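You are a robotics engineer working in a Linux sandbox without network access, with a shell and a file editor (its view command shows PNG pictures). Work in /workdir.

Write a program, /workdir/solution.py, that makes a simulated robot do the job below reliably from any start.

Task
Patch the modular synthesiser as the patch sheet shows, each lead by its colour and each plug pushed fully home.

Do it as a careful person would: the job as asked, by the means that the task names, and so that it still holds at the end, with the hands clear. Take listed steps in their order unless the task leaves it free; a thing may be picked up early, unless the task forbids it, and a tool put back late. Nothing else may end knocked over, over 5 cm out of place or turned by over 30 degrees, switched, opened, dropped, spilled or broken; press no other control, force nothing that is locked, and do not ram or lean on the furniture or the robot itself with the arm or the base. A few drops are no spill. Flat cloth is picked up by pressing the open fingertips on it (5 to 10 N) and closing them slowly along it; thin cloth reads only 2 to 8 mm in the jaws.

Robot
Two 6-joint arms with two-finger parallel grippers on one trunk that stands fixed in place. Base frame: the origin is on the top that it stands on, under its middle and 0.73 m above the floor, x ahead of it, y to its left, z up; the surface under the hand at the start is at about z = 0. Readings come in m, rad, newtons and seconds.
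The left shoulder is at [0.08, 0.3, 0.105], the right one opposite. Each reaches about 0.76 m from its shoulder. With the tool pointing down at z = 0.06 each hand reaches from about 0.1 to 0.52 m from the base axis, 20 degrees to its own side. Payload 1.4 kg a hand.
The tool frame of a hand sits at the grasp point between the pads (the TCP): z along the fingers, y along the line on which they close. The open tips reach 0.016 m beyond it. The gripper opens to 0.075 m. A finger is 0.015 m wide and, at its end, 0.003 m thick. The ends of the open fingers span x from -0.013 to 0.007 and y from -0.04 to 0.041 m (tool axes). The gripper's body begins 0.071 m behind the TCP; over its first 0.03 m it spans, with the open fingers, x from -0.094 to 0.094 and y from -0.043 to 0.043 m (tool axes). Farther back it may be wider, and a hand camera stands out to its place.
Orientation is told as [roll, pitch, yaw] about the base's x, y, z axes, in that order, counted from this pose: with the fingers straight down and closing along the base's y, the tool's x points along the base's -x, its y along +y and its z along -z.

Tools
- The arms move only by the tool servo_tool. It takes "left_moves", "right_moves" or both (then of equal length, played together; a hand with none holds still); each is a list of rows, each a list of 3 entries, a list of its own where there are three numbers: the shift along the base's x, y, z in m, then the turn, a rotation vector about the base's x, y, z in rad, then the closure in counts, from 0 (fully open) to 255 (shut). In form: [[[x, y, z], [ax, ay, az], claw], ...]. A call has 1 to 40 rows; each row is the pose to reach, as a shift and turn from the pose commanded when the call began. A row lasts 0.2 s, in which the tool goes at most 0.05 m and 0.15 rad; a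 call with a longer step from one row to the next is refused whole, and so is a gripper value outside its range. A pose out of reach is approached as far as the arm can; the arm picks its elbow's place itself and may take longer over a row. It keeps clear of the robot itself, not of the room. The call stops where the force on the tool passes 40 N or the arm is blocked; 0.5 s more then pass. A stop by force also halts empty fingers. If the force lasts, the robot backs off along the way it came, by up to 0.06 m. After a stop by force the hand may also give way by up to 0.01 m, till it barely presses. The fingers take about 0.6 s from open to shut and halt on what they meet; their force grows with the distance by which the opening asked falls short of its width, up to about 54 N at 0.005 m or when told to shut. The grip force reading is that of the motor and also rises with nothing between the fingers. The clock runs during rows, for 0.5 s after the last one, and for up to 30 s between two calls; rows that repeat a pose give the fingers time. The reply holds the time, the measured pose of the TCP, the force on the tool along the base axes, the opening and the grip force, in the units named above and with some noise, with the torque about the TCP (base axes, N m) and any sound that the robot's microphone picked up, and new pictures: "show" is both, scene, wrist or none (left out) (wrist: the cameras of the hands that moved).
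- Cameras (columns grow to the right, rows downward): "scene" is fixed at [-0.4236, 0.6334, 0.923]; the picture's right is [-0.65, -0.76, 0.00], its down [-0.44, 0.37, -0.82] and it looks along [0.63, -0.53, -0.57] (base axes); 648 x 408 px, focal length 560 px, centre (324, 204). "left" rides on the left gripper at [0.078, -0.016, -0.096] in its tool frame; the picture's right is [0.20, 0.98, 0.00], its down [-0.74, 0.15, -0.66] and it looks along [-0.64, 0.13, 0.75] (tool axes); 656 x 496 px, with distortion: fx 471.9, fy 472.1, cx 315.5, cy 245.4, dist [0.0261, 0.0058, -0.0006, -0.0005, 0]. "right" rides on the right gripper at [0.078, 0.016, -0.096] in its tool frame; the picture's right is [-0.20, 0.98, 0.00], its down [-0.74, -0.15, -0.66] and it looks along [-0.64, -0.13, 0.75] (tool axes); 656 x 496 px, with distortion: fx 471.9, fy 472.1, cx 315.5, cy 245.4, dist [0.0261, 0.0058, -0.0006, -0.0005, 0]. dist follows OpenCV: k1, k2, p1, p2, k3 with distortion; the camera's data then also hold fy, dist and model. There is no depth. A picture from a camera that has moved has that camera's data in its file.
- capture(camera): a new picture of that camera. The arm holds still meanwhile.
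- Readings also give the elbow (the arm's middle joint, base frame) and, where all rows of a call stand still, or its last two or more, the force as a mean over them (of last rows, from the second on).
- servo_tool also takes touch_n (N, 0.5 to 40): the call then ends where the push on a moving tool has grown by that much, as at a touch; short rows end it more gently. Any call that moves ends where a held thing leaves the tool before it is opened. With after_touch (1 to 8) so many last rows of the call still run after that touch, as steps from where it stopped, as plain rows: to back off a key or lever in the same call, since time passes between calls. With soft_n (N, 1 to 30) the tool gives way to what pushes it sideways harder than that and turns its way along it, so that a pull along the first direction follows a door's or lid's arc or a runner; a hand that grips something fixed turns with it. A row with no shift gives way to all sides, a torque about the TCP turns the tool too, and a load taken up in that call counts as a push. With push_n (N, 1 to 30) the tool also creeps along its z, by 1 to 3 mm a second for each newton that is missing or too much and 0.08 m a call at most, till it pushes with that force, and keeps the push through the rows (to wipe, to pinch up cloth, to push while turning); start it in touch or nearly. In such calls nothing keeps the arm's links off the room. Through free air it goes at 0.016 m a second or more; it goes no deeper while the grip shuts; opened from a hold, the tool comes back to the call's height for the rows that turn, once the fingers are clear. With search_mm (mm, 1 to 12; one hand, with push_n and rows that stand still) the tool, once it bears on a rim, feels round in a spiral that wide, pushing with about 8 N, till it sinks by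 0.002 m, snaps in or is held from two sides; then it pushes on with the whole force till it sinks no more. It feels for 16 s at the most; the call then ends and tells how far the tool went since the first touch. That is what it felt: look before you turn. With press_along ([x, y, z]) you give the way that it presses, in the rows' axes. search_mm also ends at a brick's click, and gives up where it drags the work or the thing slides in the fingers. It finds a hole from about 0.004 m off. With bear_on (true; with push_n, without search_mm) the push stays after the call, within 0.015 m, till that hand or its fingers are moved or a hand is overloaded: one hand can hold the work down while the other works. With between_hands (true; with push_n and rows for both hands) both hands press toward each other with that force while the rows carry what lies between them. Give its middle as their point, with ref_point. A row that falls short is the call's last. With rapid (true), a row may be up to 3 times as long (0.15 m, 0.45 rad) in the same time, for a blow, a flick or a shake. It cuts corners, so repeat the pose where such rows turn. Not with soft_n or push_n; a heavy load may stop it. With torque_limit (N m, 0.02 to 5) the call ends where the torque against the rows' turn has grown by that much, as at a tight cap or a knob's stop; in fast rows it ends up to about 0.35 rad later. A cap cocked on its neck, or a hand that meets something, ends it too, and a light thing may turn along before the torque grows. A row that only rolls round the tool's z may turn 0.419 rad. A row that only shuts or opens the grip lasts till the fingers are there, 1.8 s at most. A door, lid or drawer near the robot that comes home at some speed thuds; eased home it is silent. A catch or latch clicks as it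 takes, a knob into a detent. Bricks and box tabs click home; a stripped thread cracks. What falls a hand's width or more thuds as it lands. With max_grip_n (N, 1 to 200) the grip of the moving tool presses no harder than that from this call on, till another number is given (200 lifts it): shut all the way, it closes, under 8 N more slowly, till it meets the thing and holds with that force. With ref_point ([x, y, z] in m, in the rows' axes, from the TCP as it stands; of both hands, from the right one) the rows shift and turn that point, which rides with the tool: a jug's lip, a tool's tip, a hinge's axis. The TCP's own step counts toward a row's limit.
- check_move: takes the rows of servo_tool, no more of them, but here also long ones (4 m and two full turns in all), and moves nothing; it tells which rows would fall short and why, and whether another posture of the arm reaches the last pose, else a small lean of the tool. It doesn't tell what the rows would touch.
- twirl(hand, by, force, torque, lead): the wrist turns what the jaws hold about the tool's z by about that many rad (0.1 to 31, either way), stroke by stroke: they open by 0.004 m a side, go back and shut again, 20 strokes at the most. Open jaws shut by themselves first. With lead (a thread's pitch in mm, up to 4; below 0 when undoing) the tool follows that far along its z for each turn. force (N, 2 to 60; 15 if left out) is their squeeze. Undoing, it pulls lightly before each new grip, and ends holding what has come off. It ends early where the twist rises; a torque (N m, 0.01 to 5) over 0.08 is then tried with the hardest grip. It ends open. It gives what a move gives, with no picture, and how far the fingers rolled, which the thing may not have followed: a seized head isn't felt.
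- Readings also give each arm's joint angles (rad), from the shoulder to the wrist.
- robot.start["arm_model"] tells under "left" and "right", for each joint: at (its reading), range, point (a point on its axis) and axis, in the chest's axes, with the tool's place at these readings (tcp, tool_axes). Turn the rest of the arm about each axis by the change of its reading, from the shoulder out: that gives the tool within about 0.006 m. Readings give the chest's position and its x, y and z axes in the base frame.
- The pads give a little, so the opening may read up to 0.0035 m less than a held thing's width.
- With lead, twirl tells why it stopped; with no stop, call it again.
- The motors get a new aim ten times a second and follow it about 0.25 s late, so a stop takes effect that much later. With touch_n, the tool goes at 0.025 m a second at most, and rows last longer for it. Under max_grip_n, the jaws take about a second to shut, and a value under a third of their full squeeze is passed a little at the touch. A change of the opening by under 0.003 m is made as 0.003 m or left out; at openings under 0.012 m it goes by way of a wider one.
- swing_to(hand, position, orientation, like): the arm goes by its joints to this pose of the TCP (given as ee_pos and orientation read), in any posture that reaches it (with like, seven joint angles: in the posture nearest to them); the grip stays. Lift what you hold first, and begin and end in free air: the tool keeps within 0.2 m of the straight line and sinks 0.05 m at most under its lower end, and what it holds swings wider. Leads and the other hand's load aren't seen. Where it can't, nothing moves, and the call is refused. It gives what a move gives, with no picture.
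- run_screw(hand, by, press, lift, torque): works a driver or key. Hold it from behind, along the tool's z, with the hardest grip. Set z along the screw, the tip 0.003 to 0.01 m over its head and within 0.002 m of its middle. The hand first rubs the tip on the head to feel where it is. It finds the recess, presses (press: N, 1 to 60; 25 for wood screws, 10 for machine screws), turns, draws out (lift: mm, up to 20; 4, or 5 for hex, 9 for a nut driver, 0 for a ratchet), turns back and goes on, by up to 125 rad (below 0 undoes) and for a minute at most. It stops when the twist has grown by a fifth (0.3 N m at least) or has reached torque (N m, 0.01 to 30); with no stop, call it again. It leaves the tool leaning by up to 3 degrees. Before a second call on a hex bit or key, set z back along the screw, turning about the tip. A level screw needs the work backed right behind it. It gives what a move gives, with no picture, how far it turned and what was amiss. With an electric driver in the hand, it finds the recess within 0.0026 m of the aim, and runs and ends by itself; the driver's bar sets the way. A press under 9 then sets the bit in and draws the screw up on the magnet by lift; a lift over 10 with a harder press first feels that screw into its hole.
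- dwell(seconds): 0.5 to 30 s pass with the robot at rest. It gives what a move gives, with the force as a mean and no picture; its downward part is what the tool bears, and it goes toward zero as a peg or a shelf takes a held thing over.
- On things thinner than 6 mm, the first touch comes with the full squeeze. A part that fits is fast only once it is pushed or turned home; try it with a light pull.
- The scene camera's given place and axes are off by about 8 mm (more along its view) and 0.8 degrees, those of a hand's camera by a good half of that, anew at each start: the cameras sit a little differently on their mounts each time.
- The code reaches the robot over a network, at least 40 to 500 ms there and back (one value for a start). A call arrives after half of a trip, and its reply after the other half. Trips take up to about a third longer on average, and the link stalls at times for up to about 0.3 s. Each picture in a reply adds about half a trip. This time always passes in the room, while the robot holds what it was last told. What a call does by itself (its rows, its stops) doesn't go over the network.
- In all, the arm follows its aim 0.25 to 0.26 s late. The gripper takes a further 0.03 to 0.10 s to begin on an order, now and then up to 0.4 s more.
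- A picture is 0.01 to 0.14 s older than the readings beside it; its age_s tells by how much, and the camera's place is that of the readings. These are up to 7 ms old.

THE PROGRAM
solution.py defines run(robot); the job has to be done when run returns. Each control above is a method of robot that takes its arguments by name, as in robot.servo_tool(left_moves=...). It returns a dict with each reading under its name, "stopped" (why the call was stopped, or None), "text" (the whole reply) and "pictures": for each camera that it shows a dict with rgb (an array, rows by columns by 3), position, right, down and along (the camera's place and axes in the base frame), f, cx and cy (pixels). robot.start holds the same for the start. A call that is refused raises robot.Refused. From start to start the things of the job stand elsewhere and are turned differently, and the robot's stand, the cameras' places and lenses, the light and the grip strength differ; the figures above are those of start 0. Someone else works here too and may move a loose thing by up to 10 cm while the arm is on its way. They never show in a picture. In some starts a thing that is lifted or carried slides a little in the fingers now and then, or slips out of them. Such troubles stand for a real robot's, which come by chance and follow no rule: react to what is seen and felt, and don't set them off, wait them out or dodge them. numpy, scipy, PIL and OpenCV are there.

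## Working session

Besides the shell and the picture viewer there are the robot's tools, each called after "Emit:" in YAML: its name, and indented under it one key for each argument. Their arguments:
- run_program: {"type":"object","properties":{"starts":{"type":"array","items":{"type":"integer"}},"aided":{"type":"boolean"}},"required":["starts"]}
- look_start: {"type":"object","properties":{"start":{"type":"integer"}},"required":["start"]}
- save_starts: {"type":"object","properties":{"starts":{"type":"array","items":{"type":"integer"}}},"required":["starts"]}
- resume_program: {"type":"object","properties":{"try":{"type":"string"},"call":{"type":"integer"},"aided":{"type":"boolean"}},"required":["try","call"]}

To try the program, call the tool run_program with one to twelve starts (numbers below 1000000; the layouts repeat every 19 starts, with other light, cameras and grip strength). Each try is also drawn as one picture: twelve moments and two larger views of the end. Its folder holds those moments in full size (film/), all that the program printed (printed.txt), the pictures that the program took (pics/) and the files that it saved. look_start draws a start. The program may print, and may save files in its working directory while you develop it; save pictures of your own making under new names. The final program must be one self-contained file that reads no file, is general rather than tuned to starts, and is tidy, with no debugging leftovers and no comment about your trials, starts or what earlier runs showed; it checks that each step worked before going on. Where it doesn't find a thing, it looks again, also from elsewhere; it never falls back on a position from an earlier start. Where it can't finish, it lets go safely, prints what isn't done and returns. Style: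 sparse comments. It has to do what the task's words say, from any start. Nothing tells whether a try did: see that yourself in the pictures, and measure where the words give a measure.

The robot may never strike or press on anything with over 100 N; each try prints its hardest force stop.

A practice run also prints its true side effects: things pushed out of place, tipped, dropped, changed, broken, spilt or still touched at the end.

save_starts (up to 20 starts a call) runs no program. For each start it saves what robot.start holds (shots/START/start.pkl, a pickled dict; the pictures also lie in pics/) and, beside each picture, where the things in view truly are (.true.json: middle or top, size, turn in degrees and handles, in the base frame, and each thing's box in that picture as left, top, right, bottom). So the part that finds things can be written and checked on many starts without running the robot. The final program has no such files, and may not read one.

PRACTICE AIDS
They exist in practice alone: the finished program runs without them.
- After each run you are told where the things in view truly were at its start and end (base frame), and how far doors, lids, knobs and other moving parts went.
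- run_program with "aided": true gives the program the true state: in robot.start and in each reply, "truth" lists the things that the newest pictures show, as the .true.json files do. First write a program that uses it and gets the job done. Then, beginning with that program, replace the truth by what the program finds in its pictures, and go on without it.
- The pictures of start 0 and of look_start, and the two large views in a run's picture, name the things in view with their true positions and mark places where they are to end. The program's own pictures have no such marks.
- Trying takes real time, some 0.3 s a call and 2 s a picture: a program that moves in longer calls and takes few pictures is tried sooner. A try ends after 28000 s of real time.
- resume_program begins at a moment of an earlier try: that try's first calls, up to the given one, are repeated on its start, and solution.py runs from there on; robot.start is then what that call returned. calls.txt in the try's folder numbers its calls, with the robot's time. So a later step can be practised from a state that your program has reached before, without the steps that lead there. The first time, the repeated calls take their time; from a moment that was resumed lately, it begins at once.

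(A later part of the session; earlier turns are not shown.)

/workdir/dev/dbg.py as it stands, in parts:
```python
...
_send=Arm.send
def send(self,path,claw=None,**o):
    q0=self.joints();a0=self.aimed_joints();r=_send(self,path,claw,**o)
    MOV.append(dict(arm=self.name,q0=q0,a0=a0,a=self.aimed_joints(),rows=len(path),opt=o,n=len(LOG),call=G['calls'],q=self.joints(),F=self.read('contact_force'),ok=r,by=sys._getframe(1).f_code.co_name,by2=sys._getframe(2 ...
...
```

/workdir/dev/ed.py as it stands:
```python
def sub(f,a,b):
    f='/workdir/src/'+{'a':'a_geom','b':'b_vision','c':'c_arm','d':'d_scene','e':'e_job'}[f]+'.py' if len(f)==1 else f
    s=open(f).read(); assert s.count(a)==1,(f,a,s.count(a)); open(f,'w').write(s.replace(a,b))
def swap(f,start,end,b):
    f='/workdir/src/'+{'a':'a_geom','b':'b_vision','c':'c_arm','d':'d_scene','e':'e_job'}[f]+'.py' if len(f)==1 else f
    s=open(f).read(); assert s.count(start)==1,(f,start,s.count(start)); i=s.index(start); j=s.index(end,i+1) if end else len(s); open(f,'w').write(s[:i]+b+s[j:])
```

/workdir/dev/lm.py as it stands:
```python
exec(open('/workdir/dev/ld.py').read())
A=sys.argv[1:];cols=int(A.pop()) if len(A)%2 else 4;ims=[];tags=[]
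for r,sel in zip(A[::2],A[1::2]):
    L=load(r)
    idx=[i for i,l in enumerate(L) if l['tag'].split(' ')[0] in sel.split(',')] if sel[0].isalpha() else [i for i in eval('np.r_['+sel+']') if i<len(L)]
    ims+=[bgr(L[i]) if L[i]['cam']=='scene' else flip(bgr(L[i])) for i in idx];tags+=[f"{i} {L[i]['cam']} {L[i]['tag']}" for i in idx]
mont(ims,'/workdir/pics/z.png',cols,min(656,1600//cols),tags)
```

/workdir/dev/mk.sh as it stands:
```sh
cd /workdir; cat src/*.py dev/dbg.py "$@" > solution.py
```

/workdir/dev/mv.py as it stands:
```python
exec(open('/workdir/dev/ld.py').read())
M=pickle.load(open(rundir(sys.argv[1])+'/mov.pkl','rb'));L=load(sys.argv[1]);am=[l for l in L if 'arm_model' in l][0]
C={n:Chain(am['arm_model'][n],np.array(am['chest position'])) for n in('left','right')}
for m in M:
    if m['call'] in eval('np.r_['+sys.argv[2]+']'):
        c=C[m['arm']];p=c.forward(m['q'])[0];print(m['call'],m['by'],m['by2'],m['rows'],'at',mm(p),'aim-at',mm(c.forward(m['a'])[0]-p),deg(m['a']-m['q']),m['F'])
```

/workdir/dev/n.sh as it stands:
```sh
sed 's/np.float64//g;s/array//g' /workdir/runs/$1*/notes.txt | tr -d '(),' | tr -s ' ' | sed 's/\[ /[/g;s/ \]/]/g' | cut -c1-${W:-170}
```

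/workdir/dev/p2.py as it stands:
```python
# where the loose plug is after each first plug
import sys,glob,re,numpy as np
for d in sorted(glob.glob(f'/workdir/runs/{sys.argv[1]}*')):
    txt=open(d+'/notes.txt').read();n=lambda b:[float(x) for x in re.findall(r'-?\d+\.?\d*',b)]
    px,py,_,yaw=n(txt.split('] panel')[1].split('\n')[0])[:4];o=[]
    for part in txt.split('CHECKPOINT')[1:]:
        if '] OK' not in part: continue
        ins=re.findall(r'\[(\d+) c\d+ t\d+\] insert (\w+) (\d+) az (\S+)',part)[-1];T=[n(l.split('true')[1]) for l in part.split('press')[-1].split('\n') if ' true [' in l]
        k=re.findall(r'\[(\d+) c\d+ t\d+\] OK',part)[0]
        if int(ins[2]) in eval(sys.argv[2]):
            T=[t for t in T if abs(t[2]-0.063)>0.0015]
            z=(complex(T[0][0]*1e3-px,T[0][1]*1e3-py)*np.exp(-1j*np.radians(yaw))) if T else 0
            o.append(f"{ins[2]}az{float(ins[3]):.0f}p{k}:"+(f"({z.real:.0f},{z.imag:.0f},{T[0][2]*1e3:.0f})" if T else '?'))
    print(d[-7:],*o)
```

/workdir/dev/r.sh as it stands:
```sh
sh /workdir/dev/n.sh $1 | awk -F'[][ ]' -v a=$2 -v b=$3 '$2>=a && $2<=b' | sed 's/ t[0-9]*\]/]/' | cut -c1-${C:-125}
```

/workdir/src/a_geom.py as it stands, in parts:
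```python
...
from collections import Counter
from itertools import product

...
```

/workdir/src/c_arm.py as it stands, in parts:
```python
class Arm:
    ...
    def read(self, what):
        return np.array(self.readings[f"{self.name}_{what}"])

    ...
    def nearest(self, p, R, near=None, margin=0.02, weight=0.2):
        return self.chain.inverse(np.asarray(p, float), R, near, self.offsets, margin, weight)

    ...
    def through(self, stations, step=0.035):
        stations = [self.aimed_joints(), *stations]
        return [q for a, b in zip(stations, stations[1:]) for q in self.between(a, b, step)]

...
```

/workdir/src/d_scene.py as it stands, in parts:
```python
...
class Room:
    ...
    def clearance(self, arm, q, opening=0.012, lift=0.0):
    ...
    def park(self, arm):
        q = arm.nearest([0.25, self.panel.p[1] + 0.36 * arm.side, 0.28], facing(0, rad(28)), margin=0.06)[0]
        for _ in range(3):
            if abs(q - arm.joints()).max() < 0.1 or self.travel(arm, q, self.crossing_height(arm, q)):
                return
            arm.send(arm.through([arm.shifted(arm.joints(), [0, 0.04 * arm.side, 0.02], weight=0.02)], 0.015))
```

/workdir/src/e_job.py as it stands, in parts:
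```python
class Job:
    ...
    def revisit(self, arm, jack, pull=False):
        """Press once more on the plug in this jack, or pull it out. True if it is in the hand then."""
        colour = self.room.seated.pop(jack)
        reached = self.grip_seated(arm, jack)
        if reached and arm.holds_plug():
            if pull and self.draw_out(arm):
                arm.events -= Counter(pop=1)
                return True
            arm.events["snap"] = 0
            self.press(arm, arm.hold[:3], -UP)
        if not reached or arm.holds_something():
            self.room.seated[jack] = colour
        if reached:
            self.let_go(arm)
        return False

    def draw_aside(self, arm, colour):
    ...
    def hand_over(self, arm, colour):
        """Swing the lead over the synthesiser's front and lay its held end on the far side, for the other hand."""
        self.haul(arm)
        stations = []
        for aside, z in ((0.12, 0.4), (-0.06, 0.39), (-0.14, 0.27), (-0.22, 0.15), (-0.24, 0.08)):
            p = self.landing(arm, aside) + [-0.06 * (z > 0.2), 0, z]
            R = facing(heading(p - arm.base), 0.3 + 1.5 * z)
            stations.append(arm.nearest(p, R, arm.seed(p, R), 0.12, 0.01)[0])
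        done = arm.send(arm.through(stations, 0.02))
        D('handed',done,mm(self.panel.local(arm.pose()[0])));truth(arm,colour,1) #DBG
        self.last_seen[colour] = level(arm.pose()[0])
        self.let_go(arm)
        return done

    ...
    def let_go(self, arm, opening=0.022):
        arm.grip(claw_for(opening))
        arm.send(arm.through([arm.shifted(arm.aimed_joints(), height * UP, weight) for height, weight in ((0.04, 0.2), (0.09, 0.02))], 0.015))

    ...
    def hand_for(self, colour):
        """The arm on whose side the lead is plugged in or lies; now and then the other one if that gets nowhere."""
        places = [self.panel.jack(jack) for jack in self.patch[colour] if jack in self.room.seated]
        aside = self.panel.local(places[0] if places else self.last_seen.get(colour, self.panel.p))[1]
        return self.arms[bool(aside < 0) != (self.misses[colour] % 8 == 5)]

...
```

```bash
cd /workdir && python3 - <<'EOF'
exec(open('/workdir/dev/ed.py').read())
sub('d','''        q = arm.nearest([0.25, self.panel.p[1] + 0.36 * arm.side, 0.28], facing''','''        y = arm.side * max(0.37, arm.side * self.panel.p[1] + 0.37)
        q = arm.nearest([0.24, y, 0.28], facing''')
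sub('e','done = arm.send(arm.through(stations, 0.02))','done = arm.send(takewhile(lambda q: self.room.clearance(arm, q) > -0.01, arm.through(stations, 0.02)))')
sub('e','''        self.let_go(arm)
        return done
''','''        self.let_go(arm)
        return done and self.hand_for(colour) is not arm
''')
sub('a','import product','import product, takewhile')
EOF
sh dev/mk.sh
```

```text
(no output)
```

Emit:
run_program:
  starts: [7,40,27]
  aided: true

```text
start 7: the program ran to its end; ended at 312 s after 167 calls; force stops 0; side effects: none; picture: runs/032_start7/film.png
truly, at the start (base frame, m): red patch lead middle [0.463, 0.427, 0.003]; red patch plug middle [0.466, 0.325, 0.006], turned -166.0 degrees; red patch plug middle [0.506, 0.335, 0.006], turned -166.0 degrees; yellow patch lead middle [0.545, -0.344, 0.006]; yellow patch plug middle [0.57, -0.239, 0.006], turned 158.0 degrees; yellow patch plug middle [0.609, -0.269, 0.006], turned 156.0 degrees; blue patch lead middle [0.525, -0.341, 0.003]; blue patch plug middle [0.456, -0.271, 0.006], turned -150.0 degrees; blue patch plug middle [0.495, -0.237, 0.006], turned -158.0 degrees; green patch lead middle [0.364, 0.437, 0.003]; green patch plug middle [0.37, 0.335, 0.006], turned -165.0 degrees; green patch plug middle [0.41, 0.346, 0.006], turned -165.0 degrees; orange patch lead middle [0.398, -0.29, 0.003]; orange patch plug middle [0.385, -0.188, 0.006], turned 175.0 degrees; orange patch plug middle [0.427, -0.191, 0.006], turned 175.0 degrees; purple patch lead middle [0.532, 0.505, 0.003]
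truly, at the end (base frame, m): red patch lead middle [0.332, 0.154, 0.129]; red patch plug middle [0.294, 0.101, 0.063], turned 73.0 degrees; red patch plug middle [0.286, 0.204, 0.063], turned 90.0 degrees; yellow patch lead middle [0.309, 0.348, 0.014]; blue patch lead middle [0.526, -0.34, 0.003]; blue patch plug middle [0.456, -0.271, 0.006], turned -150.0 degrees; green patch lead middle [0.364, 0.437, 0.003]; orange patch lead middle [0.398, -0.29, 0.003]; purple patch lead middle [0.532, 0.505, 0.003]; purple patch plug middle [0.541, 0.403, 0.006], turned -163.0 degrees; cooler swing button middle [0.327, -0.569, 0.03], slid to -0.0 (shut 0.0, open 0.001); cooler cool button middle [0.298, -0.6, 0.03], slid to -0.0 (shut 0.0, open 0.001); cooler speed button middle [0.268, -0.631, 0.03], slid to -0.0 (shut 0.0, open 0.001); cooler power button middle [0.239, -0.663, 0.03], slid to -0.0 (shut 0.0, open 0.001)
truly, parts that move: cooler swing button slides from 0 (shut) to 1 (open) mm: -0 at the start, -0 to -0 on the way, -0 at the end; cooler cool button slides from 0 (shut) to 1 (open) mm: -0 at the start, -0 to -0 on the way, -0 at the end; cooler speed button slides from 0 (shut) to 1 (open) mm: -0 at the start, -0 to -0 on the way, -0 at the end; cooler power button slides from 0 (shut) to 1 (open) mm: -0 at the start, -0 to -0 on the way, -0 at the end; sixth cooler louvre turns from 0 (shut) to 35 (open) degrees: 0 at the start, 0 to 0 on the way, 0 at the end
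Not done: 2 plug(s) of the yellow lead.
Not done: 2 plug(s) of the purple lead.
Not done: 2 plug(s) of the green lead.
Not done: 2 plug(s) of the blue lead.
Not done: 2 plug(s) of the orange lead.
2 seated; 0 fails
for(colour), colour)
                    ~~~~~~~~~~~~^^^^^^^^^^^^^^^^^^^^^^^^^^^^^^^
  File "solution.py", line 1636, in attempt
    if self.take(arm, colour) and (self.hand_over if across else self.plug_in)(arm, colour):
                                  ~~~~~~~~~~~~~~~~~~~~~~~~~~~~~~~~~~~~~~~~~~~~^^^^^^^^^^^^^
  File "solution.py", line 1404, in hand_over
    done = arm.send(takewhile(lambda q: self.room.clearance(arm, q) > -0.01, arm.through(stations, 0.02)))
  File "solution.py", line 1759, in send
    MOV.append(dict(arm=self.name,q0=q0,a0=a0,a=self.aimed_joints(),rows=len(path),opt=o,n=len(LOG),call=G['calls'],q=self.joints(),F=self.read('contact_force'),ok=r,by=sys._getframe(1).f_code.co_name,by2=sys._getframe(2).f_code.co_name));return r
                                                                         ~~~^^^^^^
TypeError: object of type 'itertools.takewhile' has no len()

start 40: the program ran to its end; ended at 283 s after 162 calls; force stops 0; side effects: none; picture: runs/032_start40/film.png
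truly, at the start (base frame, m): red patch lead middle [0.421, 0.352, 0.003]; red patch plug middle [0.402, 0.251, 0.006], turned -179.0 degrees; red patch plug middle [0.444, 0.252, 0.006], turned -179.0 degrees; yellow patch lead middle [0.534, -0.461, 0.003]; yellow patch plug middle [0.496, -0.366, 0.006], turned -170.0 degrees; yellow patch plug middle [0.537, -0.359, 0.006], turned -170.0 degrees; blue patch lead middle [0.453, -0.415, 0.003]; blue patch plug middle [0.41, -0.322, 0.006], turned -167.0 degrees; blue patch plug middle [0.451, -0.312, 0.006], turned -167.0 degrees; green patch lead middle [0.329, 0.35, 0.003]; green patch plug middle [0.326, 0.247, 0.006], turned -170.0 degrees; green patch plug middle [0.367, 0.255, 0.006], turned -170.0 degrees; orange patch lead middle [0.353, -0.389, 0.003]; orange patch plug middle [0.332, -0.289, 0.006], turned 180.0 degrees; orange patch plug middle [0.374, -0.289, 0.006], turned -180.0 degrees; purple patch lead middle [0.558, 0.387, 0.003]
truly, at the end (base frame, m): red patch lead middle [0.275, 0.044, 0.104]; red patch plug middle [0.224, 0.001, 0.063], turned 56.0 degrees; red patch plug middle [0.231, 0.105, 0.063], turned 122.0 degrees; yellow patch lead middle [0.269, 0.287, 0.017]; yellow patch plug middle [0.222, 0.217, 0.006], turned -168.0 degrees; blue patch lead middle [0.445, -0.416, 0.003]; blue patch plug middle [0.41, -0.32, 0.006], turned -171.0 degrees; blue patch plug middle [0.451, -0.312, 0.006], turned -171.0 degrees; green patch lead middle [0.329, 0.35, 0.003]; green patch plug middle [0.326, 0.247, 0.006], turned -170.0 degrees; green patch plug middle [0.367, 0.255, 0.006], turned -170.0 degrees; orange patch lead middle [0.352, -0.389, 0.003]; orange patch plug middle [0.332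, -0.288, 0.006], turned 179.0 degrees; orange patch plug middle [0.374, -0.289, 0.006], turned 180.0 degrees; purple patch lead middle [0.558, 0.387, 0.003]; purple patch plug middle [0.5, 0.309, 0.006], turned 145.0 degrees
Not done: 2 plug(s) of the yellow lead.
Not done: 2 plug(s) of the purple lead.
Not done: 2 plug(s) of the green lead.
Not done: 2 plug(s) of the blue lead.
Not done: 2 plug(s) of the orange lead.
2 seated; 1 fails
for(colour), colour)
                    ~~~~~~~~~~~~^^^^^^^^^^^^^^^^^^^^^^^^^^^^^^^
  File "solution.py", line 1636, in attempt
    if self.take(arm, colour) and (self.hand_over if across else self.plug_in)(arm, colour):
                                  ~~~~~~~~~~~~~~~~~~~~~~~~~~~~~~~~~~~~~~~~~~~~^^^^^^^^^^^^^
  File "solution.py", line 1404, in hand_over
    done = arm.send(takewhile(lambda q: self.room.clearance(arm, q) > -0.01, arm.through(stations, 0.02)))
  File "solution.py", line 1759, in send
    MOV.append(dict(arm=self.name,q0=q0,a0=a0,a=self.aimed_joints(),rows=len(path),opt=o,n=len(LOG),call=G['calls'],q=self.joints(),F=self.read('contact_force'),ok=r,by=sys._getframe(1).f_code.co_name,by2=sys._getframe(2).f_code.co_name));return r
                                                                         ~~~^^^^^^
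TypeError: object of type 'itertools.takewhile' has no len()

start 27: the program ran to its end; ended at 620 s after 287 calls; force stops 0; side effects: none; picture: runs/032_start27/film.png
truly, at the start (base frame, m): red patch lead middle [0.584, 0.445, 0.005]; red patch plug middle [0.565, 0.344, 0.006], turned 179.0 degrees; red patch plug middle [0.608, 0.345, 0.006], turned -177.0 degrees; yellow patch lead middle [0.703, -0.379, 0.003]; yellow patch plug middle [0.665, -0.283, 0.006], turned -170.0 degrees; yellow patch plug middle [0.707, -0.276, 0.006], turned -170.0 degrees; blue patch lead middle [0.587, -0.363, 0.003]; blue patch plug middle [0.583, -0.261, 0.006], turned 171.0 degrees; blue patch plug middle [0.625, -0.267, 0.006], turned 171.0 degrees; green patch lead middle [0.548, 0.423, 0.003]; orange patch lead middle [0.473, -0.345, 0.003]; orange patch plug middle [0.489, -0.244, 0.006], turned 159.0 degrees; orange patch plug middle [0.528, -0.258, 0.006], turned 159.0 degrees; purple patch lead middle [0.66, 0.441, 0.003]; purple patch plug middle [0.652, 0.339, 0.006], turned -173.0 degrees; purple patch plug middle [0.693, 0.345, 0.006], turned -173.0 degrees
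truly, at the end (base frame, m): red patch lead middle [0.428, 0.096, 0.131]; red patch plug middle [0.382, 0.053, 0.063], turned 89.0 degrees; red patch plug middle [0.395, 0.156, 0.063], turned 129.0 degrees; yellow patch lead middle [0.707, -0.374, 0.003]; yellow patch plug middle [0.713, -0.278, 0.006], turned 164.0 degrees; yellow patch plug middle [0.728, -0.274, 0.006], turned 177.0 degrees; blue patch lead middle [0.587, -0.363, 0.003]; blue patch plug middle [0.583, -0.261, 0.006], turned 171.0 degrees; blue patch plug middle [0.625, -0.267, 0.006], turned 171.0 degrees; green patch lead middle [0.371, -0.224, 0.023]; green patch plug middle [0.333, -0.111, 0.059], turned 32.0 degrees; green patch plug middle [0.277, -0.215, 0.007], turned 31.0 degrees; orange patch lead middle [0.473, -0.345, 0.003]; orange patch plug middle [0.528, -0.258, 0.006], turned 159.0 degrees; purple patch lead middle [0.66, 0.441, 0.003]; purple patch plug middle [0.652, 0.339, 0.006], turned -173.0 degrees
truly, parts that move: cooler swing button slides from 0 (shut) to 1 (open) mm: -0 at the start, -0 to -0 on the way, -0 at the end
Not done: 2 plug(s) of the yellow lead.
Not done: 2 plug(s) of the purple lead.
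Not done: 2 plug(s) of the green lead.
Not done: 2 plug(s) of the blue lead.
Not done: 2 plug(s) of the orange lead.
2 seated; 6 fails
for(colour), colour)
                    ~~~~~~~~~~~~^^^^^^^^^^^^^^^^^^^^^^^^^^^^^^^
  File "solution.py", line 1636, in attempt
    if self.take(arm, colour) and (self.hand_over if across else self.plug_in)(arm, colour):
                                  ~~~~~~~~~~~~~~~~~~~~~~~~~~~~~~~~~~~~~~~~~~~~^^^^^^^^^^^^^
  File "solution.py", line 1404, in hand_over
    done = arm.send(takewhile(lambda q: self.room.clearance(arm, q) > -0.01, arm.through(stations, 0.02)))
  File "solution.py", line 1759, in send
    MOV.append(dict(arm=self.name,q0=q0,a0=a0,a=self.aimed_joints(),rows=len(path),opt=o,n=len(LOG),call=G['calls'],q=self.joints(),F=self.read('contact_force'),ok=r,by=sys._getframe(1).f_code.co_name,by2=sys._getframe(2).f_code.co_name));return r
                                                                         ~~~^^^^^^
TypeError: object of type 'itertools.takewhile' has no len()
```

```bash
cd /workdir; F=1 python3 dev/s.py 032 | cut -c1-200;  python3 dev/p2.py 032 "(0,3,10,14,4,12)"
```

```text
== 032_start27 2 seated; 6 fails TypeError: object of type 'itertools.takewhile' has no len()
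141 yellow p53 f H68/3 H76/4 l g0.0 R2 FAIL
159 yellow p58 f f H60/3 l l g0.0 R2 FAIL
179 yellow p64 f12 H84/7 H60/7 l g0.0 R2 FAIL
219 yellow p80 R0 FAIL
224 yellow p81 f13 R0 FAIL
255 yellow p94 f R2 FAIL
261 green p96 f H76/1 l l g10.6 Traceback
== 032_start40 2 seated; 1 fails TypeError: object of type 'itertools.takewhile' has no len()
127 yellow p47 f H84/5 l g0.0 R2 FAIL
141 yellow p51 f H84/6 l g10.5 TRAVEL Traceback
== 032_start7 2 seated; 0 fails TypeError: object of type 'itertools.takewhile' has no len()
45 red p21 f H60/0 l g10.5 (1,17,66° t60) W (-4,22,28° t26) I0az30... @0.4 v-4 P31 pull pull pull pull (-2,20,27° t26) I0az10.... stir.. @0.2 v-4 P15 snap OK
143 yellow p51 f H68/1 H68/2 l g10.2 Traceback
start27 0az30p37:(51,274,9)
start40 0az30p31:(-21,247,9)
_start7 0az10p39:(22,224,9)
```

```bash
cd /workdir && sed -i 's/^def send(self,path,claw=None,\*\*o):/&\n    path=list(path)/' dev/dbg.py; C=150 sh dev/r.sh 032_start27 53 63 | sed 's/np.float64//g; s/array//g; s/  */ /g' | grep -v "refind\|CHECK"; python3 dev/mv.py 032_start27 149:155,168:176 | cut -c1-130;  python3 dev/lm.py 032_start27 52:56,57:62 4
```

```text
[53 c144] find yellow [658.6 -273.4 5.8] True [[700.5 -262.4 5.8] 102.2 0.0 [660.9 -270.4 5.8] 104.0 0.0] []
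[54 c147] hover x cost 3.49 68 [0.35 0.34 -0.87] [341.8 -279.1 -46.2] [2.2 -1.8 0.] 103.1 0.0
[54 c147] true [0.665 -0.283 0.006] -170 90 [0.0 0.012]
[54 c147] true [0.707 -0.276 0.006] -170 90 [0.0 0.012]
[55 c149] hover x cost 3.807 76 [0.21 0.5 -0.84] [341.8 -277.1 -46.2] [0.1 2. 0.] 104.2 0.0
[55 c149] true [0.665 -0.283 0.006] -170 90 [0.0 0.012]
[55 c149] true [0.707 -0.276 0.006] -170 90 [0.0 0.012]
[56 c153] low [2.9 -0.8 1.2] -0.8 0.0 [0.2 -0.6 3.5]
[56 c153] true [0.665 -0.283 0.006] -170 90 [0.0 0.012]
[56 c154] gripped p=[657.8 -274.5 9.3] z=[0.49 0.26 -0.83] F=[-2.5 0.2 1.8] open=0.0 gf=38.6
[56 c154] true [0.687 -0.279 0.006] 179 90 [0.0 0.012]
[56 c154] true [0.707 -0.276 0.006] -170 90 [0.0 0.012]
[57 c159] FAIL real 403 cpu 38.55
[58 c161] find yellow [662.3 -267.3 5.8] True [] [[689.9 -265. 6.7]]
[59 c164] find yellow [689.9 -265. 6.7] True [[680.4 -269.7 5.8] 89.4 0.0] [[701.5 -271.3 5.8]
[60 c166] hover x cost 3.19 60 [0.47 0.34 -0.81] [361.9 -273.9 -46.2] [4.8 1.6 0.] 95.6 0.0
[60 c166] true [0.687 -0.279 0.006] 179 90 [0.0 0.012]
[60 c166] true [0.707 -0.276 0.006] -170 90 [0.0 0.012]
[61 c170] low [5.7 -1. 0.5] 1.9 0.0 [-0.1 -1.3 3.2]
[61 c170] true [0.687 -0.279 0.006] 179 90 [0.0 0.012]
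[61 c170] true [0.707 -0.276 0.006] -170 90 [0.0 0.012]
[62 c173] low [3.4 -1. -1.1] 2.1 0.0 [1.8 -2.3 2.6]
[62 c173] true [0.687 -0.279 0.006] 179 90 [0.0 0.012]
[62 c173] true [0.707 -0.276 0.006] -170 90 [0.0 0.012]
[62 c174] gripped p=[682.7 -271.2 14.3] z=[0.51 0.32 -0.8] F=[-0.2 -0.6 1.9] open=0.0 gf=38.6
[62 c174] true [0.703 -0.278 0.006] 166 90 [0.0 0.012]
[62 c174] true [0.725 -0.273 0.006] 177 90 [0.0 0.012]
[63 c179] FAIL real 447.6 cpu 47.99
150 bring pick 4 at [ 656.4 -276.1   36.6] aim-at [ 0.8  1.6 -4.1] [ 0.2  0.9 -1.   0.4  0.1 -0.3] [-10.1   0.7  -0.8]
151 creep adjust 4 at [ 656.4 -275.1   28.7] aim-at [-0.9  2.  -8.2] [ 0.3  0.8 -0.1  0.1  0.4  0.2] [ 2.1 -0.3  2.2]
152 creep pick 5 at [ 656.8 -274.6   17.3] aim-at [ -1.2   1.9 -11.6] [ 0.2  1.1  0.3 -0.4  0.2  0.3] [ 0.2 -0.6  3.5]
154 grip pick 3 at [ 657.8 -274.5    9.3] aim-at [ -2.2   1.7 -11.2] [ 0.2  1.3 -0.6  0.7  0.3  0.1] [-2.5  0.2  1.8]
168 creep adjust 4 at [ 677.6 -274.6   31.5] aim-at [ -0.9   2.9 -10.9] [ 0.4  1.1 -0.2  0.1  0.5  0.4] [ 1.4 -0.4  2.2]
169 creep pick 6 at [ 677.9 -274.2   14.9] aim-at [ -1.1   3.5 -13.1] [ 0.4  1.1  0.3 -0.6  0.4  0.4] [-0.1 -1.3  3.2]
171 creep pick 3 at [ 678.  -271.5   16.6] aim-at [2.6 1.8 7. ] [ 0.2 -0.4 -0.6  0.1  0.2  0.1] [-2.1 -0.5 -1.3]
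172 creep pick 3 at [ 678.9 -271.    14.8] aim-at [ -1.9   4.5 -13. ] [ 0.5  1.2  0.  -0.1  0.4  0.2] [ 1.8 -2.3  2.6]
174 grip pick 3 at [ 682.7 -271.2   14.3] aim-at [ -5.7   4.8 -17.8] [ 0.5  1.5 -0.2  1.3  0.6 -0. ] [-0.2 -0.6  1.9]
175 grip let_go 3 at [ 683.6 -271.9   14.6] aim-at [ -6.6   5.4 -18.1] [ 0.6  1.5 -0.1  1.5  0.6 -0.2] [-1.6 -0.7  1.9]
```

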